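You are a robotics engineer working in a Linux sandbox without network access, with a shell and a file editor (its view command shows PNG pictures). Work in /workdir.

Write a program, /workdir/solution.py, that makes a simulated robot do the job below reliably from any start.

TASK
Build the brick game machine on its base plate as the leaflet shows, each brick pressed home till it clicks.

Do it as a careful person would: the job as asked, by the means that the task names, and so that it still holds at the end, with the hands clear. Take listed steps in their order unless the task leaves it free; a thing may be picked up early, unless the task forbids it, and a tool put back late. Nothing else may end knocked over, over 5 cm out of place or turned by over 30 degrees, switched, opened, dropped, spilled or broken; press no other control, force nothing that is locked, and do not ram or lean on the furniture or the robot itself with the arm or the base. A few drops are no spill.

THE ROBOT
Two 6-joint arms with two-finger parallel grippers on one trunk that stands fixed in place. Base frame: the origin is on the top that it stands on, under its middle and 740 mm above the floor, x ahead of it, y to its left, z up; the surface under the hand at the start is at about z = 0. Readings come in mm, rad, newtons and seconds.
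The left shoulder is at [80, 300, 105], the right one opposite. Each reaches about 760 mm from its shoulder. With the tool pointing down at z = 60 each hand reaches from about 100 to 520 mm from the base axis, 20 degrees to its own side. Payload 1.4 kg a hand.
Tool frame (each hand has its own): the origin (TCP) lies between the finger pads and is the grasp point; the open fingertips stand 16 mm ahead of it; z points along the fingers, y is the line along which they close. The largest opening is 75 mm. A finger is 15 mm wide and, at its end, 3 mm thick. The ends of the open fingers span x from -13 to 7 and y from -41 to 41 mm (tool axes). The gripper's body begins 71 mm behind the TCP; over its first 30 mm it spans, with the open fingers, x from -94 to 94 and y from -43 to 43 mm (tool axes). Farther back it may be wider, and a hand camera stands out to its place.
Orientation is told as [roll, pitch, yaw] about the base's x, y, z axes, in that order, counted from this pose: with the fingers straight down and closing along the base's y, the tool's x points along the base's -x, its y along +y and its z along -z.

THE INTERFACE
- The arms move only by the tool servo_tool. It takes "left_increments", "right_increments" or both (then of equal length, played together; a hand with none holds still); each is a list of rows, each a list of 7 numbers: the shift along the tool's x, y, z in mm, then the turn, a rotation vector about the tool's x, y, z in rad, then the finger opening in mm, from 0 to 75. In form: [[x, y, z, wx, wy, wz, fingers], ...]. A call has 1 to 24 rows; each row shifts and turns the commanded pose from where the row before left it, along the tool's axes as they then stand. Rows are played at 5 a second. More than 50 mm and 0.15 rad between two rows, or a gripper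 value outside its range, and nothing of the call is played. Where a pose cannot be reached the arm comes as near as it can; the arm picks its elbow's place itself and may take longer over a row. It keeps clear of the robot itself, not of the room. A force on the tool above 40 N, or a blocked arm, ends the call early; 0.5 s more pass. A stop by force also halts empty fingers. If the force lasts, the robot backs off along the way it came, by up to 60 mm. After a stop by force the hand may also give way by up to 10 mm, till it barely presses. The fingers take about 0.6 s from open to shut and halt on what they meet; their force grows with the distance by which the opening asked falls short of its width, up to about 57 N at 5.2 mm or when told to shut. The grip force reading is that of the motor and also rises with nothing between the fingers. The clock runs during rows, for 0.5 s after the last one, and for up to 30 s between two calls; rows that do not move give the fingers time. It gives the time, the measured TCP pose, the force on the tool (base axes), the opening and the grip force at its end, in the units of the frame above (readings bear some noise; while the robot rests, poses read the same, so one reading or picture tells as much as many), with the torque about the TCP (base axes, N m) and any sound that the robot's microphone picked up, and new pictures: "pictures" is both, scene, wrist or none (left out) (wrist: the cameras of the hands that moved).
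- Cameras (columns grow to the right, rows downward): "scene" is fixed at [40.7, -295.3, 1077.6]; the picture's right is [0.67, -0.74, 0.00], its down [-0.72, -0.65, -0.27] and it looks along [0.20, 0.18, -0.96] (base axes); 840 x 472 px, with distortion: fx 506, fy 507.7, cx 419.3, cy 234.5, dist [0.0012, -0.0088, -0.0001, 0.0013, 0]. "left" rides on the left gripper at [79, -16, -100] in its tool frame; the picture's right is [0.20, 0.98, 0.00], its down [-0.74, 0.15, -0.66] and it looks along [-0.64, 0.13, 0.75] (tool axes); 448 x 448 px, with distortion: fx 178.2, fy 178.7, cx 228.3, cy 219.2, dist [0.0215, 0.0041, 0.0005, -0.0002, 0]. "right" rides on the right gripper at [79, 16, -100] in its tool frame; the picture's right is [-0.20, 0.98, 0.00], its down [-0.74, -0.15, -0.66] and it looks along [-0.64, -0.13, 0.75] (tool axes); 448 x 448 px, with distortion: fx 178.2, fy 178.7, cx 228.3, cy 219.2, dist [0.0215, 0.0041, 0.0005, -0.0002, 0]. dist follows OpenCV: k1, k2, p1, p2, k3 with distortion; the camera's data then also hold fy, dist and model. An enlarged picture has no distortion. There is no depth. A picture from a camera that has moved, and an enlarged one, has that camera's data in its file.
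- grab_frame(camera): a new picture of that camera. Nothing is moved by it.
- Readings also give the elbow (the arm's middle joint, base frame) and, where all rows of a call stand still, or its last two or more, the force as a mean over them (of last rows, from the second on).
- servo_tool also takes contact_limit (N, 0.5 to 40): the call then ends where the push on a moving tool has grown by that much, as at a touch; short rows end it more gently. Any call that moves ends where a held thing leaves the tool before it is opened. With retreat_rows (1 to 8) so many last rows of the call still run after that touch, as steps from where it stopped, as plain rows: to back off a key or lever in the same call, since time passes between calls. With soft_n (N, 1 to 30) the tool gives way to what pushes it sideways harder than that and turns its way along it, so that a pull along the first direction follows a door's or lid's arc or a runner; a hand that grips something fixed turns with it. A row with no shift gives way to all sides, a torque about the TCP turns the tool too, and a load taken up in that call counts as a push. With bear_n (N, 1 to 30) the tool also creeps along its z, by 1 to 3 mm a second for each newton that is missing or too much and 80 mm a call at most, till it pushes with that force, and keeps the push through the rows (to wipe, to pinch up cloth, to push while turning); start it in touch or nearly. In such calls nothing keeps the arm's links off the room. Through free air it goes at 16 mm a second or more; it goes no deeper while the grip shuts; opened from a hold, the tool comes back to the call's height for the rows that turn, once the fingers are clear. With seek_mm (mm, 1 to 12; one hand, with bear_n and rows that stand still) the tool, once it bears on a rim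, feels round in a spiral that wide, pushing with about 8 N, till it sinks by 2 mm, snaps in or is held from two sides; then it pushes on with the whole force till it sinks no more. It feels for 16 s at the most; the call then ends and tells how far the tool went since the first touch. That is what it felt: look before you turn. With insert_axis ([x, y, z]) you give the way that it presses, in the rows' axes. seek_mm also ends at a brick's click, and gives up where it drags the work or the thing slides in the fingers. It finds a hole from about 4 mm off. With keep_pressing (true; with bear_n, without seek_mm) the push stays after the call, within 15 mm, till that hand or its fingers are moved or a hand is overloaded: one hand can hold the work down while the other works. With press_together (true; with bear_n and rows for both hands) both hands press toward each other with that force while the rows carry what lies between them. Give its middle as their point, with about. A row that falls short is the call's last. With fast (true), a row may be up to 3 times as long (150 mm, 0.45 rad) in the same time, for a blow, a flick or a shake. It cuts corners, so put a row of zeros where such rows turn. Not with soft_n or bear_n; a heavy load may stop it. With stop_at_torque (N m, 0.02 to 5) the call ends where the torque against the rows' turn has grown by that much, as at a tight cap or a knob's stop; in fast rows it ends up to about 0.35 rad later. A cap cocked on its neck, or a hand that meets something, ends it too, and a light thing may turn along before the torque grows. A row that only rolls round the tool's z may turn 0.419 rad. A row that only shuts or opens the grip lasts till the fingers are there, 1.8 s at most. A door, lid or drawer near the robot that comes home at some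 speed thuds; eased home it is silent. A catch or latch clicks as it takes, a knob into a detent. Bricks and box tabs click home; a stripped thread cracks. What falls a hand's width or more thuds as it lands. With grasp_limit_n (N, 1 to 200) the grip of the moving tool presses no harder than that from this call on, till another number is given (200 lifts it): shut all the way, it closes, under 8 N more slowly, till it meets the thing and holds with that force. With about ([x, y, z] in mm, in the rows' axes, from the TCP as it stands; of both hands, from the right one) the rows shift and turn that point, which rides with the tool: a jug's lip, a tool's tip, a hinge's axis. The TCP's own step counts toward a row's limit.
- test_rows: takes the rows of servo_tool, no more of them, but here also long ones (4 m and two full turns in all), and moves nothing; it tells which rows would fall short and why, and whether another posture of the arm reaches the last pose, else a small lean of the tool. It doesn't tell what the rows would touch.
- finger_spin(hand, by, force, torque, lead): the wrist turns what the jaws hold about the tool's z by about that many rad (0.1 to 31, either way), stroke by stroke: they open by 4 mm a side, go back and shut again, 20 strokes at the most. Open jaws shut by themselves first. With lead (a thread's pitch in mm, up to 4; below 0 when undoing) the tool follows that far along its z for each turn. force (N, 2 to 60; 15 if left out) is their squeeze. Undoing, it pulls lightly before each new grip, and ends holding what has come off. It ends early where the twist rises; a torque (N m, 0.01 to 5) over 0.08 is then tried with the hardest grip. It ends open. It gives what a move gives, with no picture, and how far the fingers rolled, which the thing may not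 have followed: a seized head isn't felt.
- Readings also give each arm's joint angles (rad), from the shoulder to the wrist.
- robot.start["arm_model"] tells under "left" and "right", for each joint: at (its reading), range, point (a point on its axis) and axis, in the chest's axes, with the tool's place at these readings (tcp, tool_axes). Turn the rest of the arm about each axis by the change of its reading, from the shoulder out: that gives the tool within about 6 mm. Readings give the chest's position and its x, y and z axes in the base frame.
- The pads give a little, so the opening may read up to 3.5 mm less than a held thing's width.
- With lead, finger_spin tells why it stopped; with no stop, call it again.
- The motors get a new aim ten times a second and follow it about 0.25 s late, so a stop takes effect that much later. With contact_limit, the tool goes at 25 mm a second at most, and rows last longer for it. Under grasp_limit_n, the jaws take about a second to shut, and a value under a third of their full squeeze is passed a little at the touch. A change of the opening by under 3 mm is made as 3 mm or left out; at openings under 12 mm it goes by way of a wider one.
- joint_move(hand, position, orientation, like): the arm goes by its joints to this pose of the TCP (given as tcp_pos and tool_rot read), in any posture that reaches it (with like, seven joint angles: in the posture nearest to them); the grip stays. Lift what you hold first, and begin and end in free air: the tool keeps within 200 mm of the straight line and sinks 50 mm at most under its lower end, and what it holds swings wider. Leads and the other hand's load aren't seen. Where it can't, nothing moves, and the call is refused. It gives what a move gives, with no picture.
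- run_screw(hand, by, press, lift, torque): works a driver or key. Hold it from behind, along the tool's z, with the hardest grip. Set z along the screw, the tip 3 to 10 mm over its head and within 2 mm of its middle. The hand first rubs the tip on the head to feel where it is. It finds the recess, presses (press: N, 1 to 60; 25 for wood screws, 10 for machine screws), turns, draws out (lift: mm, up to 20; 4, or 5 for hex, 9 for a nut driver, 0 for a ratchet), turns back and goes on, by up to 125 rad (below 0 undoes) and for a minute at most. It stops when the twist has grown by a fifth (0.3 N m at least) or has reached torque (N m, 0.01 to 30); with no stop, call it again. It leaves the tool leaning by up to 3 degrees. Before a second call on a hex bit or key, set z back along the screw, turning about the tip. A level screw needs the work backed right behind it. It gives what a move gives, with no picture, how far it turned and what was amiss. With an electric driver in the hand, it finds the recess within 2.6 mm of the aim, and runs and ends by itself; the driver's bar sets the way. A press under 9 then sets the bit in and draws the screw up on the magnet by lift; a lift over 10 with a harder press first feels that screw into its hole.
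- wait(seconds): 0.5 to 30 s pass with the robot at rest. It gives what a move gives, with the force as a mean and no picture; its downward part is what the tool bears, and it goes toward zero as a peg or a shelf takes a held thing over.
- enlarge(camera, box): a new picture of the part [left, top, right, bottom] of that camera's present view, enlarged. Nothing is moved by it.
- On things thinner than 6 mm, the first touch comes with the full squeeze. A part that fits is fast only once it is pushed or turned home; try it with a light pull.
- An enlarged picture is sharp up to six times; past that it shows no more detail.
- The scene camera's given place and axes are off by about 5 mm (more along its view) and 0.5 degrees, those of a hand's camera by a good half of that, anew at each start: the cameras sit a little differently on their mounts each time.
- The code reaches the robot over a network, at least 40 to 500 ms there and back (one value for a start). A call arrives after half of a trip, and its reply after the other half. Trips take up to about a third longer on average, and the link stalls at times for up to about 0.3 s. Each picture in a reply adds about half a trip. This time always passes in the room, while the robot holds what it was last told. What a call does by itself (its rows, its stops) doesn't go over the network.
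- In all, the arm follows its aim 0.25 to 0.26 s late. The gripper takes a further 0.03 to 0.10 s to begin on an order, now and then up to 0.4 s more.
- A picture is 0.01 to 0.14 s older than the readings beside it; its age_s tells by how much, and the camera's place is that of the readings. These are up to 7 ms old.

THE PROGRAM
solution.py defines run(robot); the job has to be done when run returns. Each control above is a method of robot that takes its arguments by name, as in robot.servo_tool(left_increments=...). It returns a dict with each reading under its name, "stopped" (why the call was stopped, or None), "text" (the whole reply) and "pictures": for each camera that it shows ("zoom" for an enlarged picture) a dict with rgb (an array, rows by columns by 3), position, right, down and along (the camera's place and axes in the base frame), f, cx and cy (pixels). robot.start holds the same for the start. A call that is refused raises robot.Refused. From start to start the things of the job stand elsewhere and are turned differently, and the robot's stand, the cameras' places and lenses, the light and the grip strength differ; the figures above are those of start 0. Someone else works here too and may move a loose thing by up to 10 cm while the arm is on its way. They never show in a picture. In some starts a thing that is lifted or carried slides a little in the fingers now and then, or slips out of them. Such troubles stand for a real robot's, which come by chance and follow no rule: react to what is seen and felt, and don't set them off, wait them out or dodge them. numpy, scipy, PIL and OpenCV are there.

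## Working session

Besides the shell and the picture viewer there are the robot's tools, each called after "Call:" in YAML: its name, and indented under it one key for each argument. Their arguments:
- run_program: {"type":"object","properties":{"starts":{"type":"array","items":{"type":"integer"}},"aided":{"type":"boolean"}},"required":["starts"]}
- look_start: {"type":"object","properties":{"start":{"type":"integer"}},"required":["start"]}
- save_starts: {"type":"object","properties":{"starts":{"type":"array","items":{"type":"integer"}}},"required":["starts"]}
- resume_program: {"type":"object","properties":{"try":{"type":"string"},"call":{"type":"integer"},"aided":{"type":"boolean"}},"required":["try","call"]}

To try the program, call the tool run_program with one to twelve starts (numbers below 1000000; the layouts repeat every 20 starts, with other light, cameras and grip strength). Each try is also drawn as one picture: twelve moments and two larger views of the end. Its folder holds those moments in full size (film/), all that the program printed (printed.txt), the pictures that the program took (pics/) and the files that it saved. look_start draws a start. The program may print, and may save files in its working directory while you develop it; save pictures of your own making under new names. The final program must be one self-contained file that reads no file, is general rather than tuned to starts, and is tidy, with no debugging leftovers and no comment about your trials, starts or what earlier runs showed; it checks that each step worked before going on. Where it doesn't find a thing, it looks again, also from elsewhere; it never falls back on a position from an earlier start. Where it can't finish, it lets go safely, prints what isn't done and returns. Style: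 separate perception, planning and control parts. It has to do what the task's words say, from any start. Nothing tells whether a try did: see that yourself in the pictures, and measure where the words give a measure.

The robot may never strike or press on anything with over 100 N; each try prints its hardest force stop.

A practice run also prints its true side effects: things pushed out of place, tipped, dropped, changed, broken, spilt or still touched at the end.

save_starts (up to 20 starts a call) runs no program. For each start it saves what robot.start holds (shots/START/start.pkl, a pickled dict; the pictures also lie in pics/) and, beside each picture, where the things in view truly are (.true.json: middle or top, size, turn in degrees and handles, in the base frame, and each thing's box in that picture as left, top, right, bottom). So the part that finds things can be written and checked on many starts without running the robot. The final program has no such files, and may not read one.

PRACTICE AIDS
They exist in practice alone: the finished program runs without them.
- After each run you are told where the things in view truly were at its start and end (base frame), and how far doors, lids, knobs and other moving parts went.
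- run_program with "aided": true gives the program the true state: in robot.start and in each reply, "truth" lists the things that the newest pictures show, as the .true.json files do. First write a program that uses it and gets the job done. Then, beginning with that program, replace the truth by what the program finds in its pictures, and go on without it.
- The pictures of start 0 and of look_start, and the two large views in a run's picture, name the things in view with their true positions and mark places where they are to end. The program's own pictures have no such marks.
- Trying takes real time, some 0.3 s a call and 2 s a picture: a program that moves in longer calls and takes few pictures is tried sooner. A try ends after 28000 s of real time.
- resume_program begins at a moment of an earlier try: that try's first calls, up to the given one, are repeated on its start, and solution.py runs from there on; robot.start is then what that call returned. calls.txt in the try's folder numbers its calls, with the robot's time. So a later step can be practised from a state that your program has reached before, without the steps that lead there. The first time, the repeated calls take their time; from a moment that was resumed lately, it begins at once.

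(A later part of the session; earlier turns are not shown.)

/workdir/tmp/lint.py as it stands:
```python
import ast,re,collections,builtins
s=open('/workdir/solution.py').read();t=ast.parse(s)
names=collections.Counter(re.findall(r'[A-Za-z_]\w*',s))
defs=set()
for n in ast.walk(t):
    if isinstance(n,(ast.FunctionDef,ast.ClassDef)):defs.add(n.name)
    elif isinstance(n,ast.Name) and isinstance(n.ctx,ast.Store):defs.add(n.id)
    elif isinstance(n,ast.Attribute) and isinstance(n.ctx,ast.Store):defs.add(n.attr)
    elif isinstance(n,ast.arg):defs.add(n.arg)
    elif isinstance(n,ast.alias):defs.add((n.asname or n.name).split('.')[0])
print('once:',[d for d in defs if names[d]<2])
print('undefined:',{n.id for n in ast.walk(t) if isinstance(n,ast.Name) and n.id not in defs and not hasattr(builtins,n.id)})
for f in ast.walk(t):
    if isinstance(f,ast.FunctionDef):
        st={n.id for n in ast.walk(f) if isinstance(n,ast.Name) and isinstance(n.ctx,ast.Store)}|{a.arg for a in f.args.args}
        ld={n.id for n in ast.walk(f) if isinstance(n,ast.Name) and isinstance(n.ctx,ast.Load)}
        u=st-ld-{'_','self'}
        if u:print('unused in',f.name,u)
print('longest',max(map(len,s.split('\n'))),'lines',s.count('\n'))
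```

```bash
cd /workdir && grep -n "#" solution.py | grep -v "# ====" | cut -c1-170 | sed -e 's/  */ /g'
```

```text
22:# Geometry
124:# Models of the arms and grippers
250:# The kit and the leaflet
324:# Within a step the rear piece comes first, so that the front one does not hide it from the camera.
349:# Perception: fitting brick models to the edges in a picture
526: frame: np.ndarray # the body in the camera's axes
527: score: float # share of its outline that lies on edges
528: rim_score: float = None # the same for the rims of studs and hollow foot, where some are in sight
642:# What is known of the table
658: frame: np.ndarray # with the thing's centre at the origin
659: height: float # of the centre
660: headings: list # turns about the vertical in which it looks different
815:# Perception: finding the board and the things on the table
1000:# Perception: calibration from the fingertips and from things seen in several views
1068:# Perception: keeping track of things
1166:# Planning: free space, routes and viewpoints
1423:# Planning: grasps, and the way of each piece from the table to its place
1434: tool: np.ndarray # in the piece's frame
1436: facing: int # the side of the piece that the camera is on
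1437: pitch: float # lean of the tool about the line along which the fingers close
1439: skew: tuple = (0, 0, 0) # the turn that the closing fingers will give the piece
1552: top: np.ndarray # in the model's frame
1647: # The pads give, so the shut fingers would come down on a neighbour that is flush with the gripped faces.
1744:# Control: one soft arm with its gripper and camera
1988:# Control: taking the arms about the table and looking around
2194:# Control: taking a piece and setting it down
2319:# Control: pressing a piece home
2325: PLAY = 0.5 # between neighbouring pieces
2336: self.miss = None # the twist from the seat to the piece, as last seen
2337: self.found = None # where the seat was before the piece came near
2338: self.level = np.inf # the seat's height while the model stands on the board
2339: self.sunk = 0.0 # how far the last push took the piece down
2340: self.clings = False # whether the model has risen with the piece
2341: self.touches = False # whether the piece was last seen on the model
2342: self.drifts = [] # how far each landing ended from where it was foreseen
2343: self.hover = 3.2 # how high over the studs the piece is lined up
2559:# The job
2571: self.loose = 0 # parts that have yet to click
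2572: self.silent = 0 # how many of them were pressed in vain
2573: self.newest = None # the part that was put on last, until it is made fast
2574: self.unsettled = False # whether something was heard to pop or fall
```

```bash
cd /workdir && sed -i 's/\btrials\b/variants/g' src/30_edges.py && cat src/[0-8]*.py > solution.py && python3 tmp/lint.py; ls shots | tr '\n' ' '; ls shots/0 shots/0/pics; cat tmp/leaf.py | head -30
```

```text
once: []
undefined: {'trouble'}
longest 131 lines 2734
0 1 10 11 12 13 14 15 16 17 18 19 2 224 244 3 4 5 6 7 8 9 shots/0:
pics
start.pkl

shots/0/pics:
000_left.json
000_left.png
000_left.true.json
000_right.json
000_right.png
000_right.true.json
000_scene.json
000_scene.png
000_scene.true.json
import pickle,cv2,numpy as np
P=pickle.load(open('runs/004_start13/leaf.pkl','rb'))
F=1000
out=np.zeros((1300,1700,3),np.uint8)
for p in P:
    s=F/p['f']
    M=np.array([[s,0,780-s*p['cx']],[0,s,1230-s*p['cy']]])
    w=cv2.warpAffine(p['rgb'][...,::-1].copy(),M,(1700,1300),flags=cv2.INTER_CUBIC)
    m=cv2.warpAffine(np.ones((448,448),np.uint8)*255,M,(1700,1300))==255
    m=cv2.erode(m.astype(np.uint8),np.ones((5,5)))>0
    out[m]=w[m]
cv2.imwrite('tmp/a.png',out[::-1,::-1])
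```

```bash
cd /workdir && cp -r src tmp/src_051 && md5sum solution.py
```

```text
20fba45c170b009dcfff1b553285cfc9  solution.py
```

Call:
run_program:
  starts: [800,803,804,805,807,808,812,813,815,816,817,818]

```text
start 800: the program ran to its end; ended at 1611 s after 1264 calls; force stops 0; side effects: none; picture: runs/051_start800/film.png
truly, at the start (base frame, mm): grey base plate middle [312.0, -235.0, 14.0], turned -80.0 degrees; purple two-by-four brick middle [379.0, 136.0, 21.0], turned 146.0 degrees; purple two-by-four brick middle [501.0, 166.0, 21.0], turned -173.0 degrees; black two-by-two brick middle [336.0, -119.0, 21.0], turned 75.0 degrees; purple two-by-four brick middle [506.0, 18.0, 21.0], turned 79.0 degrees; purple one-by-two brick middle [89.0, -455.0, 12.0], turned 110.0 degrees; purple two-by-four brick middle [486.0, -87.0, 21.0], turned -148.0 degrees; purple two-by-four brick middle [216.0, 164.0, 17.0], turned -91.0 degrees; purple one-by-four brick middle [229.0, -538.0, 21.0], turned 55.0 degrees; teal two-by-four sloped brick middle [368.0, -458.0, 21.0], turned 128.0 degrees; black two-by-four building plate middle [387.0, -106.0, 14.0], turned -88.0 degrees; red round brick middle [211.0, 17.0, 8.0], turned 88.0 degrees; white one-by-two building plate middle [156.0, -57.0, 5.0], turned -43.0 degrees; teal two-by-four brick middle [371.0, -546.0, 21.0], turned -122.0 degrees; purple one-by-four brick middle [261.0, -129.0, 21.0], turned 0.0 degrees; yellow two-by-four brick middle [474.0, -476.0, 21.0], turned 86.0 degrees
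truly, at the end (base frame, mm): grey base plate middle [314.0, -232.0, 14.0], turned -79.0 degrees; purple two-by-four brick middle [298.0, -235.0, 27.0], turned 101.0 degrees; purple two-by-four brick middle [317.0, -248.0, 66.0], turned -169.0 degrees; purple two-by-four brick middle [311.0, -216.0, 66.0], turned -168.0 degrees; purple one-by-two brick middle [303.0, -259.0, 46.0], turned 11.0 degrees; teal two-by-four sloped brick middle [314.0, -232.0, 85.0], turned -169.0 degrees; black two-by-four building plate middle [283.0, -238.0, 78.0], turned -79.0 degrees; red round brick middle [270.0, -216.0, 91.0], turned 60.0 degrees; white one-by-two building plate middle [278.0, -256.0, 85.0], turned -79.0 degrees; teal two-by-four brick middle [330.0, -229.0, 104.0], turned -79.0 degrees; yellow two-by-four brick middle [314.0, -232.0, 123.0], turned 101.0 degrees; purple two-by-four building plate middle [330.0, -229.0, 136.0], turned 101.0 degrees; beige project board middle [376.0, -216.0, 5.0], turned -90.0 degrees
Step 2: the purple 2x4 brick is on
Step 2: the purple 2x4 brick is on
Step 3: the purple 2x4 brick is on
Step 3: the black 2x2 brick is on
Step 4: the purple 1x2 brick is on
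Step 4: the purple 1x2 brick is on
Step 5: the purple 2x4 brick is on
Step 5: the purple 2x4 brick is on
Step 6: the purple 1x4 brick is on
Step 6: the teal sloped brick is on
Step 7: the black 2x4 plate is on
Step 8: the white 1x2 plate is on
Setback: the fingers closed to 0 mm on the red round brick
Setback: the red round brick does not lie as it was seen before
Step 8: the red round brick is on
Step 9: the teal 2x4 brick is on
Step 10: the purple 1x4 brick is on
Step 10: the yellow 2x4 brick is on
Step 11: the purple 2x4 plate is on

start 803: the program ran to its end; ended at 1551 s after 1245 calls; force stops 0; side effects: none; picture: runs/051_start803/film.png
truly, at the start (base frame, mm): grey base plate middle [350.0, -5.0, 14.0], turned -88.0 degrees; purple two-by-four brick middle [339.0, 236.0, 21.0], turned 172.0 degrees; purple two-by-four brick middle [227.0, 385.0, 17.0], turned 90.0 degrees; black two-by-two brick middle [289.0, 382.0, 21.0], turned 41.0 degrees; purple two-by-four brick middle [408.0, 120.0, 21.0], turned -87.0 degrees; purple one-by-two brick middle [263.0, -259.0, 21.0], turned -163.0 degrees; purple one-by-two brick middle [191.0, 2.0, 12.0], turned -19.0 degrees; purple two-by-four brick middle [462.0, 34.0, 21.0], turned -89.0 degrees; purple two-by-four brick middle [536.0, 321.0, 21.0], turned -127.0 degrees; purple one-by-four brick middle [252.0, -371.0, 21.0], turned -110.0 degrees; teal two-by-four sloped brick middle [478.0, -283.0, 21.0], turned 144.0 degrees; black two-by-four building plate middle [399.0, -180.0, 14.0], turned 173.0 degrees; red round brick middle [268.0, 81.0, 21.0], turned 113.0 degrees; white one-by-two building plate middle [228.0, 269.0, 11.0], turned 159.0 degrees; teal two-by-four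 brick middle [396.0, -124.0, 21.0], turned 173.0 degrees; purple one-by-four brick middle [188.0, 148.0, 12.0], turned -109.0 degrees
truly, at the end (base frame, mm): grey base plate middle [356.0, 3.0, 14.0], turned -88.0 degrees; purple two-by-four brick middle [372.0, 3.0, 27.0], turned 92.0 degrees; purple two-by-four brick middle [357.0, -13.0, 66.0], turned -178.0 degrees; black two-by-two brick middle [340.0, 2.0, 46.0], turned 2.0 degrees; purple two-by-four brick middle [340.0, 2.0, 27.0], turned -88.0 degrees; purple one-by-two brick middle [339.0, 26.0, 46.0], turned 2.0 degrees; purple two-by-four brick middle [372.0, 3.0, 46.0], turned -88.0 degrees; purple two-by-four brick middle [356.0, 18.0, 66.0], turned -178.0 degrees; purple one-by-four brick middle [380.0, 3.0, 123.0], turned 92.0 degrees; teal two-by-four sloped brick middle [356.0, 3.0, 85.0], turned -178.0 degrees; black two-by-four building plate middle [324.0, 1.0, 78.0], turned 92.0 degrees; red round brick middle [315.0, 25.0, 91.0], turned -172.0 degrees; white one-by-two building plate middle [317.0, -15.0, 85.0], turned 92.0 degrees; teal two-by-four brick middle [372.0, 3.0, 104.0], turned -88.0 degrees; purple one-by-four brick middle [380.0, 3.0, 85.0], turned -88.0 degrees; yellow two-by-four brick middle [356.0, 2.0, 123.0], turned -88.0 degrees
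Step 2: the purple 2x4 brick is on
Step 2: the purple 2x4 brick is on
Step 3: the purple 2x4 brick is on
Step 3: the black 2x2 brick is on
Step 4: the purple 1x2 brick is on
Step 4: the purple 1x2 brick is on
Step 5: the purple 2x4 brick is on
Step 5: the purple 2x4 brick is on
Step 6: the purple 1x4 brick is on
Step 6: the teal sloped brick is on
Step 7: the black 2x4 plate is on
Setback: the fingers did not come into line with the white 1x2 plate
Setback: a part of the model has come loose
Step 8: the white 1x2 plate is on
Step 8: the red round brick is on
Step 9: the teal 2x4 brick is on
Step 10: the purple 1x4 brick is on
Step 10: the yellow 2x4 brick is on
Step 11: the purple 2x4 plate is on

start 804: the program ran to its end; ended at 2078 s after 1772 calls; force stops 0; side effects: none; picture: runs/051_start804/film.png
truly, at the start (base frame, mm): grey base plate middle [381.0, -220.0, 14.0], turned -79.0 degrees; purple two-by-four brick middle [344.0, 196.0, 17.0], turned -180.0 degrees; purple two-by-four brick middle [508.0, 108.0, 21.0], turned -21.0 degrees; black two-by-two brick middle [340.0, 131.0, 21.0], turned 77.0 degrees; purple two-by-four brick middle [457.0, 201.0, 18.0], turned 73.0 degrees; purple one-by-two brick middle [94.0, -429.0, 12.0], turned 9.0 degrees; purple one-by-two brick middle [135.0, -310.0, 12.0], turned 59.0 degrees; purple two-by-four brick middle [489.0, -247.0, 21.0], turned -84.0 degrees; purple two-by-four brick middle [363.0, -84.0, 21.0], turned 48.0 degrees; purple one-by-four brick middle [151.0, -543.0, 12.0], turned 91.0 degrees; teal two-by-four sloped brick middle [418.0, -545.0, 21.0], turned -175.0 degrees; black two-by-four building plate middle [383.0, -462.0, 14.0], turned 125.0 degrees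; red round brick middle [113.0, -54.0, 12.0], turned 41.0 degrees; white one-by-two building plate middle [154.0, -9.0, 5.0], turned -173.0 degrees; teal two-by-four brick middle [359.0, -343.0, 21.0], turned 89.0 degrees; yellow two-by-four brick middle [347.0, -557.0, 21.0], turned -9.0 degrees
truly, at the end (base frame, mm): grey base plate middle [397.0, -212.0, 14.0], turned -80.0 degrees; purple two-by-four brick middle [413.0, -209.0, 46.0], turned -80.0 degrees; purple two-by-four brick middle [400.0, -227.0, 66.0], turned 10.0 degrees; black two-by-two brick middle [382.0, -214.0, 46.0], turned 10.0 degrees; purple two-by-four brick middle [395.0, -196.0, 66.0], turned -170.0 degrees; purple one-by-two brick middle [378.0, -191.0, 46.0], turned -170.0 degrees; purple one-by-two brick middle [386.0, -238.0, 46.0], turned 10.0 degrees; purple two-by-four brick middle [381.0, -214.0, 27.0], turned -80.0 degrees; purple two-by-four brick middle [413.0, -209.0, 27.0], turned -80.0 degrees; purple one-by-four brick middle [421.0, -208.0, 85.0], turned 100.0 degrees; teal two-by-four sloped brick middle [397.0, -212.0, 85.0], turned -170.0 degrees; black two-by-four building plate middle [366.0, -217.0, 79.0], turned 100.0 degrees; red round brick middle [354.0, -195.0, 91.0], turned -83.0 degrees; white one-by-two building plate middle [361.0, -234.0, 85.0], turned 99.0 degrees; teal two-by-four brick middle [413.0, -209.0, 104.0], turned 100.0 degrees; purple one-by-four brick middle [421.0, -208.0, 123.0], turned -80.0 degrees
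Step 2: the purple 2x4 brick is on
Step 2: the purple 2x4 brick is on
Step 3: the purple 2x4 brick is on
Step 3: the black 2x2 brick is on
Step 4: the purple 1x2 brick is on
Setback: the purple 1x2 brick does not lie as it was seen before
Setback: the right arm fell short of its aim
Step 4: the purple 1x2 brick is on
Step 5: the purple 2x4 brick is on
Step 5: the purple 2x4 brick is on
Step 6: the purple 1x4 brick is on
Step 6: the teal sloped brick is on
Step 7: the black 2x4 plate is on
Step 8: the white 1x2 plate is on
Step 8: the red round brick is on
Step 9: the teal 2x4 brick is on
Step 10: the purple 1x4 brick is on
Step 10: the yellow 2x4 brick is on
Step 11: the purple 2x4 plate is on
Not confirmed: 1 of the parts gave no click, even when pressed again

start 805: the program ran to its end; ended at 1612 s after 1254 calls; force stops 0; side effects: none; picture: runs/051_start805/film.png
truly, at the start (base frame, mm): grey base plate middle [318.0, 129.0, 14.0], turned -75.0 degrees; purple two-by-four brick middle [338.0, 477.0, 21.0], turned -67.0 degrees; purple two-by-four brick middle [346.0, 247.0, 21.0], turned -149.0 degrees; black two-by-two brick middle [490.0, 382.0, 16.0], turned 90.0 degrees; purple two-by-four brick middle [335.0, 378.0, 21.0], turned 37.0 degrees; purple one-by-two brick middle [90.0, -126.0, 12.0], turned -175.0 degrees; purple one-by-two brick middle [98.0, -48.0, 12.0], turned -1.0 degrees; purple two-by-four brick middle [454.0, 214.0, 21.0], turned -125.0 degrees; purple one-by-four brick middle [241.0, -182.0, 21.0], turned -68.0 degrees; teal two-by-four sloped brick middle [343.0, -267.0, 21.0], turned -124.0 degrees; black two-by-four building plate middle [336.0, -65.0, 14.0], turned -88.0 degrees; red round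 brick middle [140.0, 156.0, 12.0], turned -12.0 degrees; white one-by-two building plate middle [166.0, 299.0, 11.0], turned 58.0 degrees; teal two-by-four brick middle [312.0, -177.0, 21.0], turned -119.0 degrees; purple one-by-four brick middle [187.0, 130.0, 21.0], turned -105.0 degrees; yellow two-by-four brick middle [401.0, -161.0, 21.0], turned 159.0 degrees
truly, at the end (base frame, mm): grey base plate middle [325.0, 129.0, 14.0], turned -77.0 degrees; purple two-by-four brick middle [310.0, 125.0, 27.0], turned -77.0 degrees; purple two-by-four brick middle [341.0, 133.0, 27.0], turned 103.0 degrees; black two-by-two brick middle [310.0, 125.0, 46.0], turned 103.0 degrees; purple two-by-four brick middle [341.0, 133.0, 46.0], turned -77.0 degrees; purple one-by-two brick middle [315.0, 102.0, 46.0], turned -167.0 degrees; purple one-by-two brick middle [304.0, 149.0, 46.0], turned 13.0 degrees; purple two-by-four brick middle [329.0, 113.0, 66.0], turned 13.0 degrees; purple two-by-four brick middle [322.0, 145.0, 66.0], turned -167.0 degrees; purple one-by-four brick middle [349.0, 135.0, 123.0], turned -77.0 degrees; teal two-by-four sloped brick middle [325.0, 129.0, 85.0], turned -167.0 degrees; black two-by-four building plate middle [294.0, 122.0, 78.0], turned -77.0 degrees; red round brick middle [281.0, 143.0, 91.0], turned 109.0 degrees; white one-by-two building plate middle [290.0, 104.0, 85.0], turned -76.0 degrees; teal two-by-four brick middle [341.0, 133.0, 104.0], turned -77.0 degrees; purple one-by-four brick middle [349.0, 135.0, 85.0], turned -77.0 degrees
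Step 2: the purple 2x4 brick is on
Step 2: the purple 2x4 brick is on
Step 3: the purple 2x4 brick is on
Step 3: the black 2x2 brick is on
Step 4: the purple 1x2 brick is on
Step 4: the purple 1x2 brick is on
Step 5: the purple 2x4 brick is on
Step 5: the purple 2x4 brick is on
Step 6: the purple 1x4 brick is on
Step 6: the teal sloped brick is on
Step 7: the black 2x4 plate is on
Step 8: the white 1x2 plate is on
Step 8: the red round brick is on
Step 9: the teal 2x4 brick is on
Step 10: the purple 1x4 brick is on
Step 10: the yellow 2x4 brick is on
Step 11: the purple 2x4 plate is on

start 807: the program ran to its end; ended at 1198 s after 1034 calls; force stops 0; side effects: none; picture: runs/051_start807/film.png
truly, at the start (base frame, mm): grey base plate middle [383.0, 57.0, 14.0], turned -72.0 degrees; purple two-by-four brick middle [446.0, 385.0, 21.0], turned 73.0 degrees; purple two-by-four brick middle [336.0, 501.0, 16.0], turned 178.0 degrees; black two-by-two brick middle [375.0, 184.0, 21.0], turned 111.0 degrees; purple two-by-four brick middle [482.0, 464.0, 21.0], turned 151.0 degrees; purple one-by-two brick middle [258.0, -248.0, 21.0], turned 93.0 degrees; purple one-by-two brick middle [132.0, 6.0, 12.0], turned -158.0 degrees; purple two-by-four brick middle [474.0, 280.0, 21.0], turned 66.0 degrees; purple two-by-four brick middle [351.0, 297.0, 21.0], turned -132.0 degrees; purple one-by-four brick middle [111.0, -152.0, 12.0], turned -98.0 degrees; teal two-by-four sloped brick middle [445.0, -173.0, 21.0], turned -172.0 degrees; black two-by-four building plate middle [378.0, -66.0, 14.0], turned -89.0 degrees; red round brick middle [227.0, 112.0, 21.0], turned 77.0 degrees; white one-by-two building plate middle [245.0,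 34.0, 14.0], turned -85.0 degrees; teal two-by-four brick middle [314.0, -65.0, 21.0], turned 92.0 degrees; purple one-by-four brick middle [233.0, 160.0, 21.0], turned 166.0 degrees
truly, at the end (base frame, mm): grey base plate middle [379.0, 76.0, 14.0], turned -69.0 degrees; purple two-by-four brick middle [364.0, 70.0, 27.0], turned 111.0 degrees; purple two-by-four brick middle [385.0, 61.0, 66.0], turned 21.0 degrees; black two-by-two brick middle [364.0, 70.0, 46.0], turned -159.0 degrees; purple two-by-four brick middle [394.0, 82.0, 46.0], turned 111.0 degrees; purple one-by-two brick middle [356.0, 93.0, 46.0], turned -159.0 degrees; purple two-by-four brick middle [374.0, 91.0, 66.0], turned 21.0 degrees; purple two-by-four brick middle [394.0, 82.0, 27.0], turned 111.0 degrees; purple one-by-four brick middle [402.0, 84.0, 123.0], turned -69.0 degrees; teal two-by-four sloped brick middle [379.0, 76.0, 85.0], turned -159.0 degrees; black two-by-four building plate middle [349.0, 65.0, 78.0], turned -69.0 degrees; red round brick middle [333.0, 84.0, 91.0], turned 105.0 degrees; white one-by-two building plate middle [348.0, 47.0, 85.0], turned -69.0 degrees; teal two-by-four brick middle [394.0, 82.0, 104.0], turned 111.0 degrees; purple one-by-four brick middle [402.0, 84.0, 85.0], turned 111.0 degrees; yellow two-by-four brick middle [380.0, 76.0, 123.0], turned 111.0 degrees
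Step 2: the purple 2x4 brick is on
Step 2: the purple 2x4 brick is on
Step 3: the purple 2x4 brick is on
Setback: the black 2x2 brick does not lie as it was seen before
Step 3: the black 2x2 brick is on
Step 4: the purple 1x2 brick is on
Step 4: the purple 1x2 brick is on
Step 5: the purple 2x4 brick is on
Step 5: the purple 2x4 brick is on
Step 6: the purple 1x4 brick is on
Step 6: the teal sloped brick is on
Step 7: the black 2x4 plate is on
Step 8: the white 1x2 plate is on
Step 8: the red round brick is on
Step 9: the teal 2x4 brick is on
Step 10: the purple 1x4 brick is on
Step 10: the yellow 2x4 brick is on
Step 11: the purple 2x4 plate is on

start 808: the program ran to its end; ended at 1760 s after 1474 calls; force stops 0; side effects: none; picture: runs/051_start808/film.png
truly, at the start (base frame, mm): grey base plate middle [319.0, -134.0, 14.0], turned -124.0 degrees; purple two-by-four brick middle [472.0, 128.0, 21.0], turned 3.0 degrees; purple two-by-four brick middle [321.0, 280.0, 21.0], turned 137.0 degrees; black two-by-two brick middle [324.0, 108.0, 21.0], turned 136.0 degrees; purple two-by-four brick middle [388.0, 52.0, 21.0], turned -176.0 degrees; purple one-by-two brick middle [250.0, -280.0, 21.0], turned -78.0 degrees; purple two-by-four brick middle [443.0, -38.0, 21.0], turned -151.0 degrees; purple two-by-four brick middle [213.0, 286.0, 16.0], turned 83.0 degrees; purple one-by-four brick middle [203.0, -482.0, 17.0], turned 129.0 degrees; teal two-by-four sloped brick middle [314.0, -345.0, 21.0], turned 173.0 degrees; black two-by-four building plate middle [380.0, -431.0, 14.0], turned 173.0 degrees; red round brick middle [211.0, -101.0, 12.0], turned -55.0 degrees; white one-by-two building plate middle [187.0, -256.0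, 5.0], turned -3.0 degrees; teal two-by-four brick middle [321.0, -266.0, 21.0], turned 93.0 degrees; purple one-by-four brick middle [216.0, 213.0, 19.0], turned 41.0 degrees; yellow two-by-four brick middle [471.0, -402.0, 21.0], turned -114.0 degrees
truly, at the end (base frame, mm): grey base plate middle [322.0, -139.0, 14.0], turned -124.0 degrees; purple two-by-four brick middle [335.0, -148.0, 46.0], turned 56.0 degrees; purple two-by-four brick middle [331.0, -126.0, 66.0], turned 146.0 degrees; black two-by-two brick middle [309.0, -130.0, 46.0], turned 56.0 degrees; purple two-by-four brick middle [309.0, -130.0, 27.0], turned 56.0 degrees; purple two-by-four brick middle [313.0, -152.0, 66.0], turned -34.0 degrees; purple one-by-four brick middle [342.0, -152.0, 85.0], turned -124.0 degrees; teal two-by-four sloped brick middle [322.0, -139.0, 85.0], turned 146.0 degrees; black two-by-four building plate middle [295.0, -121.0, 78.0], turned -124.0 degrees; red round brick middle [302.0, -97.0, 91.0], turned 44.0 degrees; white one-by-two building plate middle [280.0, -130.0, 85.0], turned 56.0 degrees; teal two-by-four brick middle [335.0, -148.0, 104.0], turned -124.0 degrees; purple one-by-four brick middle [342.0, -153.0, 123.0], turned 56.0 degrees; yellow two-by-four brick middle [322.0, -139.0, 123.0], turned -124.0 degrees; purple two-by-four building plate middle [335.0, -148.0, 136.0], turned -124.0 degrees; beige project board middle [375.0, -115.0, 5.0], turned -90.0 degrees
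Step 2: the purple 2x4 brick is on
Step 2: the purple 2x4 brick is on
Step 3: the purple 2x4 brick is on
Step 3: the black 2x2 brick is on
Step 4: the purple 1x2 brick is on
Step 4: the purple 1x2 brick is on
Step 5: the purple 2x4 brick is on
Step 5: the purple 2x4 brick is on
Step 6: the purple 1x4 brick is on
Step 6: the teal sloped brick is on
Setback: the black 2x4 plate does not lie as it was seen before
Step 7: the black 2x4 plate is on
Setback: the right arm was stopped: stopped in row 5 (right hand): the held thing left the tool; the commanded pose is now the measured one
Setback: the fingers closed to 0 mm on the white 1x2 plate
Step 8: the white 1x2 plate is on
Step 8: the red round brick is on
Step 9: the teal 2x4 brick is on
Step 10: the purple 1x4 brick is on
Step 10: the yellow 2x4 brick is on
Step 11: the purple 2x4 plate is on

start 812: the program ran to its end; ended at 1786 s after 1405 calls; force stops 0; side effects: none; picture: runs/051_start812/film.png
truly, at the start (base frame, mm): grey base plate middle [336.0, -84.0, 14.0], turned 91.0 degrees; purple two-by-four brick middle [383.0, 24.0, 21.0], turned -68.0 degrees; purple two-by-four brick middle [371.0, 117.0, 21.0], turned 85.0 degrees; black two-by-two brick middle [385.0, -165.0, 21.0], turned -162.0 degrees; purple two-by-four brick middle [459.0, 239.0, 21.0], turned -48.0 degrees; purple one-by-two brick middle [243.0, -485.0, 21.0], turned -126.0 degrees; purple one-by-two brick middle [232.0, -82.0, 21.0], turned 88.0 degrees; purple two-by-four brick middle [458.0, -121.0, 21.0], turned -173.0 degrees; purple two-by-four brick middle [322.0, 104.0, 21.0], turned 92.0 degrees; purple one-by-four brick middle [146.0, -349.0, 12.0], turned -105.0 degrees; teal two-by-four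 sloped brick middle [396.0, -444.0, 21.0], turned 95.0 degrees; black two-by-four building plate middle [472.0, -405.0, 14.0], turned -63.0 degrees; teal two-by-four brick middle [321.0, -266.0, 21.0], turned 93.0 degrees; purple one-by-four brick middle [124.0, 78.0, 12.0], turned 135.0 degrees; yellow two-by-four brick middle [311.0, -191.0, 21.0], turned -168.0 degrees; purple two-by-four building plate middle [372.0, 210.0, 14.0], turned -30.0 degrees
truly, at the end (base frame, mm): grey base plate middle [338.0, -86.0, 14.0], turned 91.0 degrees; purple two-by-four brick middle [322.0, -86.0, 27.0], turned -89.0 degrees; purple two-by-four brick middle [339.0, -102.0, 66.0], turned 1.0 degrees; black two-by-two brick middle [323.0, -86.0, 46.0], turned -179.0 degrees; purple two-by-four brick middle [354.0, -85.0, 46.0], turned -89.0 degrees; purple one-by-two brick middle [323.0, -110.0, 46.0], turned 2.0 degrees; purple one-by-two brick middle [322.0, -62.0, 46.0], turned 1.0 degrees; purple two-by-four brick middle [354.0, -85.0, 27.0], turned -89.0 degrees; purple two-by-four brick middle [338.0, -70.0, 66.0], turned -179.0 degrees; purple one-by-four brick middle [363.0, -85.0, 123.0], turned -89.0 degrees; teal two-by-four sloped brick middle [339.0, -86.0, 85.0], turned -179.0 degrees; black two-by-four building plate middle [307.0, -86.0, 78.0], turned -88.0 degrees; red round brick middle [298.0, -63.0, 91.0], turned -101.0 degrees; white one-by-two building plate middle [299.0, -103.0, 85.0], turned 92.0 degrees; teal two-by-four brick middle [355.0, -85.0, 104.0], turned 92.0 degrees; purple one-by-four brick middle [363.0, -85.0, 85.0], turned 91.0 degrees
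Step 2: the purple 2x4 brick is on
Step 2: the purple 2x4 brick is on
Setback: the purple 2x4 brick does not lie as it was seen before
Step 3: the purple 2x4 brick is on
Step 3: the black 2x2 brick is on
Step 4: the purple 1x2 brick is on
Step 4: the purple 1x2 brick is on
Step 5: the purple 2x4 brick is on
Step 5: the purple 2x4 brick is on
Step 6: the purple 1x4 brick is on
Step 6: the teal sloped brick is on
Step 7: the black 2x4 plate is on
Setback: a part of the model has come loose
Step 8: the white 1x2 plate is on
Step 8: the red round brick is on
Step 9: the teal 2x4 brick is on
Step 10: the purple 1x4 brick is on
Step 10: the yellow 2x4 brick is on
Step 11: the purple 2x4 plate is on
Not confirmed: 1 of the parts gave no click, even when pressed again

start 813: the program ran to its end; ended at 3241 s after 1878 calls; force stops 0; side effects: none; picture: runs/051_start813/film.png
truly, at the start (base frame, mm): grey base plate middle [399.0, 40.0, 14.0], turned -32.0 degrees; purple two-by-four brick middle [330.0, 429.0, 21.0], turned -58.0 degrees; purple two-by-four brick middle [394.0, 280.0, 21.0], turned 76.0 degrees; black two-by-two brick middle [325.0, 324.0, 21.0], turned -135.0 degrees; purple two-by-four brick middle [247.0, 432.0, 21.0], turned -155.0 degrees; purple one-by-two brick middle [215.0, -273.0, 17.0], turned -33.0 degrees; purple one-by-two brick middle [205.0, -91.0, 8.0], turned 59.0 degrees; purple two-by-four brick middle [485.0, 227.0, 21.0], turned -4.0 degrees; purple two-by-four brick middle [489.0, 410.0, 21.0], turned -135.0 degrees; purple one-by-four brick middle [235.0, -338.0, 21.0], turned 79.0 degrees; teal two-by-four sloped brick middle [320.0, -214.0, 21.0], turned 0.0 degrees; black two-by-four building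 plate middle [432.0, -225.0, 14.0], turned 180.0 degrees; red round brick middle [309.0, 197.0, 21.0], turned 166.0 degrees; white one-by-two building plate middle [200.0, 160.0, 5.0], turned 30.0 degrees; teal two-by-four brick middle [321.0, -116.0, 21.0], turned 93.0 degrees; purple one-by-four brick middle [279.0, 153.0, 21.0], turned -22.0 degrees
truly, at the end (base frame, mm): grey base plate middle [395.0, 62.0, 14.0], turned -32.0 degrees; purple two-by-four brick middle [382.0, 70.0, 27.0], turned -122.0 degrees; purple two-by-four brick middle [409.0, 53.0, 27.0], turned -122.0 degrees; black two-by-two brick middle [382.0, 70.0, 46.0], turned -122.0 degrees; purple two-by-four brick middle [409.0, 53.0, 46.0], turned 58.0 degrees; purple one-by-two brick middle [395.0, 90.0, 46.0], turned -32.0 degrees; purple one-by-two brick middle [369.0, 50.0, 46.0], turned 148.0 degrees; purple two-by-four brick middle [404.0, 75.0, 66.0], turned -32.0 degrees; purple two-by-four brick middle [387.0, 48.0, 66.0], turned 148.0 degrees; purple one-by-four brick middle [416.0, 49.0, 123.0], turned -122.0 degrees; teal two-by-four sloped brick middle [395.0, 62.0, 85.0], turned 148.0 degrees; black two-by-four building plate middle [368.0, 79.0, 78.0], turned -122.0 degrees; red round brick middle [374.0, 103.0, 91.0], turned -139.0 degrees; white one-by-two building plate middle [353.0, 69.0, 85.0], turned -122.0 degrees; teal two-by-four brick middle [409.0, 53.0, 104.0], turned 58.0 degrees; purple one-by-four brick middle [416.0, 49.0, 85.0], turned 58.0 degrees
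Step 2: the purple 2x4 brick is on
Step 2: the purple 2x4 brick is on
Step 3: the purple 2x4 brick is on
Step 3: the black 2x2 brick is on
Step 4: the purple 1x2 brick is on
Setback: a part of the model has come loose
Setback: the purple 1x2 brick does not lie as it was seen before
Step 4: the purple 1x2 brick is on
Step 5: the purple 2x4 brick is on
Step 5: the purple 2x4 brick is on
Step 6: the purple 1x4 brick is on
Step 6: the teal sloped brick is on
Setback: a part of the model has come loose
Step 7: the black 2x4 plate is on
Setback: the fingers did not come into line with the white 1x2 plate
Setback: the fingers did not come into line with the white 1x2 plate
Setback: the fingers did not come into line with the white 1x2 plate
Step 8: the white 1x2 plate is on
Step 8: the red round brick is on
Step 9: the teal 2x4 brick is on
Step 10: the purple 1x4 brick is on
Step 10: the yellow 2x4 brick is on
Step 11: the purple 2x4 plate is on
Not confirmed: 1 of the parts gave no click, even when pressed again

start 815: the program ran to its end; ended at 1540 s after 1197 calls; force stops 0; side effects: none; picture: runs/051_start815/film.png
truly, at the start (base frame, mm): grey base plate middle [349.0, 38.0, 14.0], turned 94.0 degrees; purple two-by-four brick middle [529.0, 269.0, 20.0], turned -13.0 degrees; purple two-by-four brick middle [385.0, 379.0, 21.0], turned -17.0 degrees; black two-by-two brick middle [372.0, 125.0, 21.0], turned 55.0 degrees; purple two-by-four brick middle [383.0, 282.0, 21.0], turned 41.0 degrees; purple one-by-two brick middle [288.0, -392.0, 21.0], turned 28.0 degrees; purple one-by-two brick middle [156.0, 140.0, 12.0], turned -151.0 degrees; purple two-by-four brick middle [460.0, -23.0, 21.0], turned -61.0 degrees; purple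 two-by-four brick middle [398.0, 186.0, 21.0], turned -167.0 degrees; teal two-by-four sloped brick middle [317.0, -291.0, 21.0], turned -5.0 degrees; black two-by-four building plate middle [360.0, -176.0, 14.0], turned -143.0 degrees; red round brick middle [141.0, 232.0, 12.0], turned -72.0 degrees; white one-by-two building plate middle [187.0, 0.0, 5.0], turned -112.0 degrees; teal two-by-four brick middle [370.0, -258.0, 21.0], turned -80.0 degrees; purple one-by-four brick middle [217.0, 193.0, 19.0], turned 22.0 degrees; yellow two-by-four brick middle [444.0, -255.0, 21.0], turned 137.0 degrees
truly, at the end (base frame, mm): grey base plate middle [329.0, 44.0, 14.0], turned 96.0 degrees; purple two-by-four brick middle [330.0, 28.0, 66.0], turned -174.0 degrees; purple two-by-four brick middle [344.0, 45.0, 46.0], turned -84.0 degrees; black two-by-two brick middle [313.0, 42.0, 46.0], turned 6.0 degrees; purple two-by-four brick middle [344.0, 45.0, 27.0], turned -84.0 degrees; purple one-by-two brick middle [310.0, 66.0, 46.0], turned -174.0 degrees; purple one-by-two brick middle [315.0, 18.0, 46.0], turned -174.0 degrees; purple two-by-four brick middle [313.0, 42.0, 27.0], turned -84.0 degrees; purple two-by-four brick middle [327.0, 60.0, 66.0], turned -174.0 degrees; purple one-by-four brick middle [353.0, 46.0, 85.0], turned 96.0 degrees; teal two-by-four sloped brick middle [329.0, 44.0, 85.0], turned -174.0 degrees; black two-by-four building plate middle [297.0, 40.0, 78.0], turned -84.0 degrees; red round brick middle [286.0, 64.0, 91.0], turned 165.0 degrees; white one-by-two building plate middle [290.0, 24.0, 85.0], turned -84.0 degrees; teal two-by-four brick middle [345.0, 45.0, 104.0], turned 96.0 degrees; purple one-by-four brick middle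 [353.0, 46.0, 123.0], turned -84.0 degrees
Step 2: the purple 2x4 brick is on
Step 2: the purple 2x4 brick is on
Step 3: the purple 2x4 brick is on
Step 3: the black 2x2 brick is on
Step 4: the purple 1x2 brick is on
Step 4: the purple 1x2 brick is on
Step 5: the purple 2x4 brick is on
Step 5: the purple 2x4 brick is on
Step 6: the purple 1x4 brick is on
Step 6: the teal sloped brick is on
Step 7: the black 2x4 plate is on
Step 8: the white 1x2 plate is on
Step 8: the red round brick is on
Step 9: the teal 2x4 brick is on
Step 10: the purple 1x4 brick is on
Setback: the yellow 2x4 brick does not lie as it was seen before
Step 10: the yellow 2x4 brick is on
Step 11: the purple 2x4 plate is on

start 816: the program ran to its end; ended at 2008 s after 1512 calls; force stops 0; side effects: none; picture: runs/051_start816/film.png
truly, at the start (base frame, mm): grey base plate middle [265.0, -69.0, 14.0], turned -111.0 degrees; purple two-by-four brick middle [398.0, 352.0, 17.0], turned 9.0 degrees; purple two-by-four brick middle [277.0, 342.0, 19.0], turned 125.0 degrees; black two-by-two brick middle [274.0, -167.0, 21.0], turned -117.0 degrees; purple two-by-four brick middle [465.0, 215.0, 21.0], turned -3.0 degrees; purple one-by-two brick middle [211.0, -308.0, 21.0], turned -97.0 degrees; purple one-by-two brick middle [161.0, -268.0, 17.0], turned 149.0 degrees; purple two-by-four brick middle [409.0, 101.0, 21.0], turned 129.0 degrees; purple two-by-four brick middle [272.0, 154.0, 21.0], turned 92.0 degrees; purple one-by-four brick middle [154.0, -437.0, 8.0], turned 78.0 degrees; teal two-by-four sloped brick middle [434.0, -305.0, 21.0], turned 84.0 degrees; black two-by-four building plate middle [286.0, -331.0, 14.0], turned 91.0 degrees; red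 round brick middle [147.0, 53.0, 8.0], turned 88.0 degrees; white one-by-two building plate middle [165.0, -5.0, 11.0], turned 132.0 degrees; teal two-by-four brick middle [371.0, -404.0, 21.0], turned -123.0 degrees; purple one-by-four brick middle [131.0, 103.0, 12.0], turned 3.0 degrees
truly, at the end (base frame, mm): grey base plate middle [275.0, -61.0, 14.0], turned -110.0 degrees; purple two-by-four brick middle [269.0, -76.0, 66.0], turned 160.0 degrees; purple two-by-four brick middle [280.0, -46.0, 66.0], turned -21.0 degrees; purple two-by-four brick middle [290.0, -66.0, 46.0], turned -110.0 degrees; purple two-by-four brick middle [260.0, -55.0, 27.0], turned 70.0 degrees; teal two-by-four sloped brick middle [275.0, -61.0, 85.0], turned 160.0 degrees; black two-by-four building plate middle [245.0, -50.0, 78.0], turned 69.0 degrees; red round brick middle [246.0, -24.0, 91.0], turned -132.0 degrees; white one-by-two building plate middle [232.0, -62.0, 85.0], turned -110.0 degrees; yellow two-by-four brick middle [275.0, -61.0, 123.0], turned -111.0 degrees; purple two-by-four building plate middle [290.0, -66.0, 136.0], turned 69.0 degrees; beige project board middle [326.0, -65.0, 5.0], turned -90.0 degrees
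Step 2: the purple 2x4 brick is on
Step 2: the purple 2x4 brick is on
Step 3: the purple 2x4 brick is on
Step 3: the black 2x2 brick is on
Step 4: the purple 1x2 brick is on
Setback: the purple 1x2 brick does not lie as it was seen before
Step 4: the purple 1x2 brick is on
Step 5: the purple 2x4 brick is on
Step 5: the purple 2x4 brick is on
Step 6: the purple 1x4 brick is on
Step 6: the teal sloped brick is on
Step 7: the black 2x4 plate is on
Step 8: the white 1x2 plate is on
Setback: the fingers closed to 0 mm on the red round brick
Setback: the red round brick does not lie as it was seen before
Step 8: the red round brick is on
Step 9: the teal 2x4 brick is on
Step 10: the purple 1x4 brick is on
Step 10: the yellow 2x4 brick is on
Step 11: the purple 2x4 plate is on

start 817: the program ran to its end; ended at 1469 s after 1164 calls; force stops 0; side effects: none; picture: runs/051_start817/film.png
truly, at the start (base frame, mm): grey base plate middle [371.0, -239.0, 14.0], turned 160.0 degrees; purple two-by-four brick middle [338.0, 85.0, 21.0], turned -150.0 degrees; purple two-by-four brick middle [451.0, 192.0, 19.0], turned -65.0 degrees; black two-by-two brick middle [314.0, -114.0, 21.0], turned -57.0 degrees; purple two-by-four brick middle [516.0, 83.0, 21.0], turned 101.0 degrees; purple one-by-two brick middle [309.0, -589.0, 21.0], turned 92.0 degrees; purple one-by-two brick middle [277.0, -394.0, 21.0], turned -106.0 degrees; purple two-by-four brick middle [498.0, -55.0, 21.0], turned 77.0 degrees; purple two-by-four brick middle [260.0, 212.0, 17.0], turned -45.0 degrees; purple one-by-four brick middle [119.0, -494.0, 12.0], turned 75.0 degrees; teal two-by-four sloped brick middle [459.0, -472.0, 21.0], turned 173.0 degrees; black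 two-by-four building plate middle [336.0, -373.0, 14.0], turned 73.0 degrees; red round brick middle [209.0, 122.0, 8.0], turned 90.0 degrees; white one-by-two building plate middle [191.0, -91.0, 5.0], turned 87.0 degrees; teal two-by-four brick middle [404.0, -59.0, 21.0], turned -3.0 degrees; purple one-by-four brick middle [209.0, 34.0, 18.0], turned 138.0 degrees
truly, at the end (base frame, mm): grey base plate middle [434.0, -167.0, 14.0], turned 159.0 degrees; purple two-by-four brick middle [449.0, -173.0, 27.0], turned -111.0 degrees; purple two-by-four brick middle [440.0, -152.0, 66.0], turned 159.0 degrees; black two-by-two brick middle [419.0, -162.0, 46.0], turned -111.0 degrees; purple two-by-four brick middle [449.0, -173.0, 46.0], turned 69.0 degrees; purple one-by-two brick middle [411.0, -184.0, 46.0], turned 160.0 degrees; purple one-by-two brick middle [428.0, -139.0, 46.0], turned -20.0 degrees; purple two-by-four brick middle [419.0, -162.0, 27.0], turned 69.0 degrees; purple two-by-four brick middle [429.0, -182.0, 66.0], turned 160.0 degrees; purple one-by-four brick middle [457.0, -176.0, 85.0], turned -110.0 degrees; teal two-by-four sloped brick middle [434.0, -167.0, 85.0], turned 160.0 degrees; black two-by-four building plate middle [404.0, -156.0, 78.0], turned 70.0 degrees; red round brick middle [405.0, -131.0, 91.0], turned -44.0 degrees; white one-by-two building plate middle [391.0, -168.0, 85.0], turned 69.0 degrees; teal two-by-four brick middle [449.0, -173.0, 104.0], turned 70.0 degrees; purple one-by-four brick middle [457.0, -176.0, 123.0], turned 70.0 degrees
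Step 2: the purple 2x4 brick is on
Step 2: the purple 2x4 brick is on
Step 3: the purple 2x4 brick is on
Step 3: the black 2x2 brick is on
Step 4: the purple 1x2 brick is on
Step 4: the purple 1x2 brick is on
Step 5: the purple 2x4 brick is on
Step 5: the purple 2x4 brick is on
Step 6: the purple 1x4 brick is on
Step 6: the teal sloped brick is on
Step 7: the black 2x4 plate is on
Step 8: the white 1x2 plate is on
Step 8: the red round brick is on
Step 9: the teal 2x4 brick is on
Step 10: the purple 1x4 brick is on
Step 10: the yellow 2x4 brick is on
Step 11: the purple 2x4 plate is on

start 818: the program ran to its end; ended at 1751 s after 1283 calls; force stops 0; side effects: none; picture: runs/051_start818/film.png
truly, at the start (base frame, mm): grey base plate middle [272.0, -10.0, 14.0], turned 105.0 degrees; purple two-by-four brick middle [268.0, 194.0, 21.0], turned 41.0 degrees; purple two-by-four brick middle [423.0, 291.0, 21.0], turned -172.0 degrees; black two-by-two brick middle [348.0, 171.0, 21.0], turned 120.0 degrees; purple two-by-four brick middle [341.0, 287.0, 21.0], turned 113.0 degrees; purple one-by-two brick middle [250.0, -364.0, 21.0], turned -106.0 degrees; purple one-by-two brick middle [61.0, -126.0, 12.0], turned -17.0 degrees; purple two-by-four brick middle [431.0, 169.0, 21.0], turned -170.0 degrees; purple two-by-four brick middle [313.0, 376.0, 20.0], turned -69.0 degrees; purple one-by-four brick middle [184.0, -303.0, 21.0], turned 110.0 degrees; teal two-by-four sloped brick middle [312.0, -354.0, 21.0], turned 139.0 degrees; black two-by-four building plate middle [435.0, -291.0, 14.0], turned -22.0 degrees; red round brick middle [164.0, 219.0, 12.0], turned 19.0 degrees; white one-by-two building plate middle [130.0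, 153.0, 5.0], turned -73.0 degrees; teal two-by-four brick middle [277.0, -189.0, 21.0], turned -50.0 degrees; purple one-by-four brick middle [189.0, 137.0, 21.0], turned 83.0 degrees
truly, at the end (base frame, mm): grey base plate middle [347.0, -34.0, 14.0], turned 105.0 degrees; purple two-by-four brick middle [332.0, -38.0, 27.0], turned 105.0 degrees; purple two-by-four brick middle [363.0, -30.0, 27.0], turned 105.0 degrees; black two-by-two brick middle [332.0, -38.0, 46.0], turned -165.0 degrees; purple two-by-four brick middle [363.0, -30.0, 46.0], turned 105.0 degrees; purple one-by-two brick middle [326.0, -15.0, 46.0], turned -165.0 degrees; purple two-by-four brick middle [343.0, -19.0, 66.0], turned -165.0 degrees; purple two-by-four brick middle [352.0, -50.0, 66.0], turned -165.0 degrees; purple one-by-four brick middle [371.0, -28.0, 123.0], turned 105.0 degrees; teal two-by-four sloped brick middle [348.0, -34.0, 85.0], turned -165.0 degrees; black two-by-four building plate middle [317.0, -42.0, 78.0], turned 105.0 degrees; red round brick middle [303.0, -21.0, 91.0], turned -50.0 degrees; white one-by-two building plate middle [313.0, -60.0, 85.0], turned 105.0 degrees; teal two-by-four brick middle [363.0, -30.0, 104.0], turned 105.0 degrees; purple one-by-four brick middle [371.0, -28.0, 85.0], turned 105.0 degrees; yellow two-by-four brick middle [348.0, -34.0, 123.0], turned -75.0 degrees
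Setback: the base plate was moved while it was measured
Step 2: the purple 2x4 brick is on
Step 2: the purple 2x4 brick is on
Step 3: the purple 2x4 brick is on
Step 3: the black 2x2 brick is on
Step 4: the purple 1x2 brick is on
Step 4: the purple 1x2 brick is on
Step 5: the purple 2x4 brick is on
Step 5: the purple 2x4 brick is on
Step 6: the purple 1x4 brick is on
Step 6: the teal sloped brick is on
Step 7: the black 2x4 plate is on
Step 8: the white 1x2 plate is on
Step 8: the red round brick is on
Step 9: the teal 2x4 brick is on
Step 10: the purple 1x4 brick is on
Step 10: the yellow 2x4 brick is on
Step 11: the purple 2x4 plate is on
```

```bash
cd /workdir && md5sum solution.py; ls runs/051_start804 runs/051_start804/pics | head -30; ls runs/051_start804/pics | wc -l; tail -5 runs/051_start804/calls.txt; cut -d' ' -f4- runs/051_start804/calls.txt | sort | uniq -c | sort -rn | head
```

```text
20fba45c170b009dcfff1b553285cfc9  solution.py
runs/051_start804:
calls.txt
film
film.png
pics
printed.txt
solution.py

runs/051_start804/pics:
000_left.json
000_left.png
000_right.json
000_right.png
000_scene.json
000_scene.png
006_zoom.json
006_zoom.png
011_zoom.json
011_zoom.png
014_zoom.json
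014_zoom.png
016_zoom.json
016_zoom.png
019_zoom.json
019_zoom.png
022_zoom.json
022_zoom.png
024_zoom.json
024_zoom.png
026_zoom.json
796
1768 2069.1 s servo_tool
1769 2073.1 s servo_tool
1770 2073.1 s enlarge
1771 2074.6 s joint_move
1772 2078.4 s servo_tool
   1220 servo_tool
    395 enlarge
    132 test_rows
     25 joint_move
```

```bash
cd /workdir && sed -n 1,125p src/60_arm.py
```

```text
# =============================================================================
# Control: one soft arm with its gripper and camera
# =============================================================================

class Setback(Exception):
    """A step did not work and may be tried anew."""


class ModelMoved(Setback):
    """The model has to be found again first."""


class OutOfReach(Setback):
    """An arm cannot take a pose, or the robot keeps it from there."""


class Arm:
    """Drives the joints through their friction: each one moves only when its aim is a band ahead of it."""

    BAND = np.array([7, 25, 21, 22, 18, 18]) * 1e-3
    STICTION = np.array([[6, 18, 12, 7, 7, 0], [6, 3, 8, 7, 8, 0]]) * 1e-3
    PULSE_GAIN = np.array([0.45, 0.8, 0.6, 0.55, 0.45, 0.55])
    PULSE_SCATTER = np.array([1.2, 4.0, 3.0, 2.0, 1.2, 1.2]) * 1e-3
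    SHOULDER = np.eye(6)[1]

    def __init__(self, robot, hand, sounds):
        self.robot, self.hand, self.side = robot, hand, HANDS[hand]
        self.chain = Chain(robot.start["arm_model"][hand], np.round(robot.start["chest position"]), self.side)
        self.lens = robot.start["pictures"][hand]
        self.sounds = sounds
        self._read(robot.start)
        self.aim = self.q.copy()
        self.push = np.zeros(6)
        self.bands, self.stiction = np.array([self.BAND] * 2), self.STICTION.copy()
        self.fingers = FULL_OPENING
        self.held = self.grasp = None
        self.given_mount = inverse(self.chain.forward(self.q)) @ camera_frame(self.lens)
        self.calibration = Calibration(self.chain, self.given_mount)

    def _read(self, reply):
        self.reply = reply
        angles = np.array(reply[f"{self.hand}_joint angles"])[MOVING_JOINTS]
        implied = self.chain.solve(tool_pose(reply[f"{self.hand}_tcp_pos"], *reply[f"{self.hand}_tool_rot"][::-1]))
        agree = implied is not None and np.abs(implied - angles).max() < 0.01
        self.q = (angles + implied) / 2 if agree else angles
        self.opening = reply[f"{self.hand}_gripper_width"]
        self.force = np.array(reply[f"{self.hand}_contact_force"])
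        self.sounds += (reply.get("heard") or "").replace(",", " ").split()

    @property
    def tool(self):
        return self.calibration.tool(self.q, self.push)

    @property
    def load(self):
        """The held piece in the base frame."""
        return Thing(self.held.shape, self.tool @ self.held.frame)

    @property
    def has_load(self):
        return self.held is not None and self.opening > self.grasp.width - 3

    def posture(self, tool):
        q = self.calibration.solve(tool)
        if self.chain.slack(q) < 0.025:
            raise OutOfReach(f"the {self.hand} arm does not reach")
        return q

    def _rows(self, aims):
        poses = [self.chain.forward(q) for q in [self.aim, *aims]]
        return {f"{self.hand}_increments": [[*twist_between(a, b).tolist(), float(self.fingers)]
                                            for a, b in zip(poses, poses[1:])]}

    def allows(self, way, aims):
        """Whether the robot would take these joint aims at the end of a way, with the fingers as they are."""
        short = re.search(r"short: rows? ([\d, ]+)", self.robot.test_rows(**self._rows([*way, *aims]))["text"])
        return short is None or max(map(int, re.findall(r"\d+", short[1]))) <= len(way)

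    def play(self, aims, step=45.0):
        """Sends joint aims, one to a row unless they lie more than a step apart. Tells whether none fell short."""
        aims = self._paced(np.clip(aims, *(self.chain.limits + [0.012, -0.012]).T), step)
        for first in range(0, len(aims), 24):
            self._read(self.robot.servo_tool(**self._rows(aims[first:first + 24])))
            self.aim = np.array(aims[first:first + 24][-1])
            if self.reply["stopped"]:
                self.aim = self.q.copy()
                raise Setback(f"the {self.hand} arm was stopped: {self.reply['stopped']}")
            if f"{self.hand} hand out of reach" in self.reply["text"]:
                self.reset_aim()
                return False
        return True

    def reset_aim(self):
        """Rows count from the commanded pose, which any stop changes; this makes it the present pose."""
        self.aim = self.q.copy()
        with contextlib.suppress(self.robot.Refused):
            self._read(self.robot.joint_move(hand=self.hand, position=self.reply[f"{self.hand}_tcp_pos"],
                                             orientation=self.reply[f"{self.hand}_tool_rot"],
                                             like=self.reply[f"{self.hand}_joint angles"]))

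    def _paced(self, aims, step):
        """The aims with as many between them as keeps each row within the step."""
        result, last = [], self.aim
        for aim in aims:
            for count in itertools.count(1):
                between = np.linspace(last, aim, count + 1)
                poses = [self.chain.forward(q) for q in between]
                twists = np.array([twist_between(a, b) for a, b in zip(poses, poses[1:])])
                if norm(twists[:, :3]).max() <= step and norm(twists[:, 3:]).max() <= 0.14:
                    break
            result += list(between[1:])
            last = aim
        return result

    def lead(self, change):
        """How far the aims have to be ahead of joints that are to change by so much."""
        return np.clip(change / 0.004, -1, 1) * np.where(change > 0, self.bands[1], self.bands[0])

    def follow(self, path):
        """Takes the joints briskly along a path, and tells whether they got to its end."""
        changes = np.diff([self.q, *path], axis=0)
        aims = [q + 0.85 * self.lead(change) for q, change in zip(path, changes)]
        self.push = np.where(np.abs(changes[-1]) > 0.004, np.sign(changes[-1]), self.push)
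```

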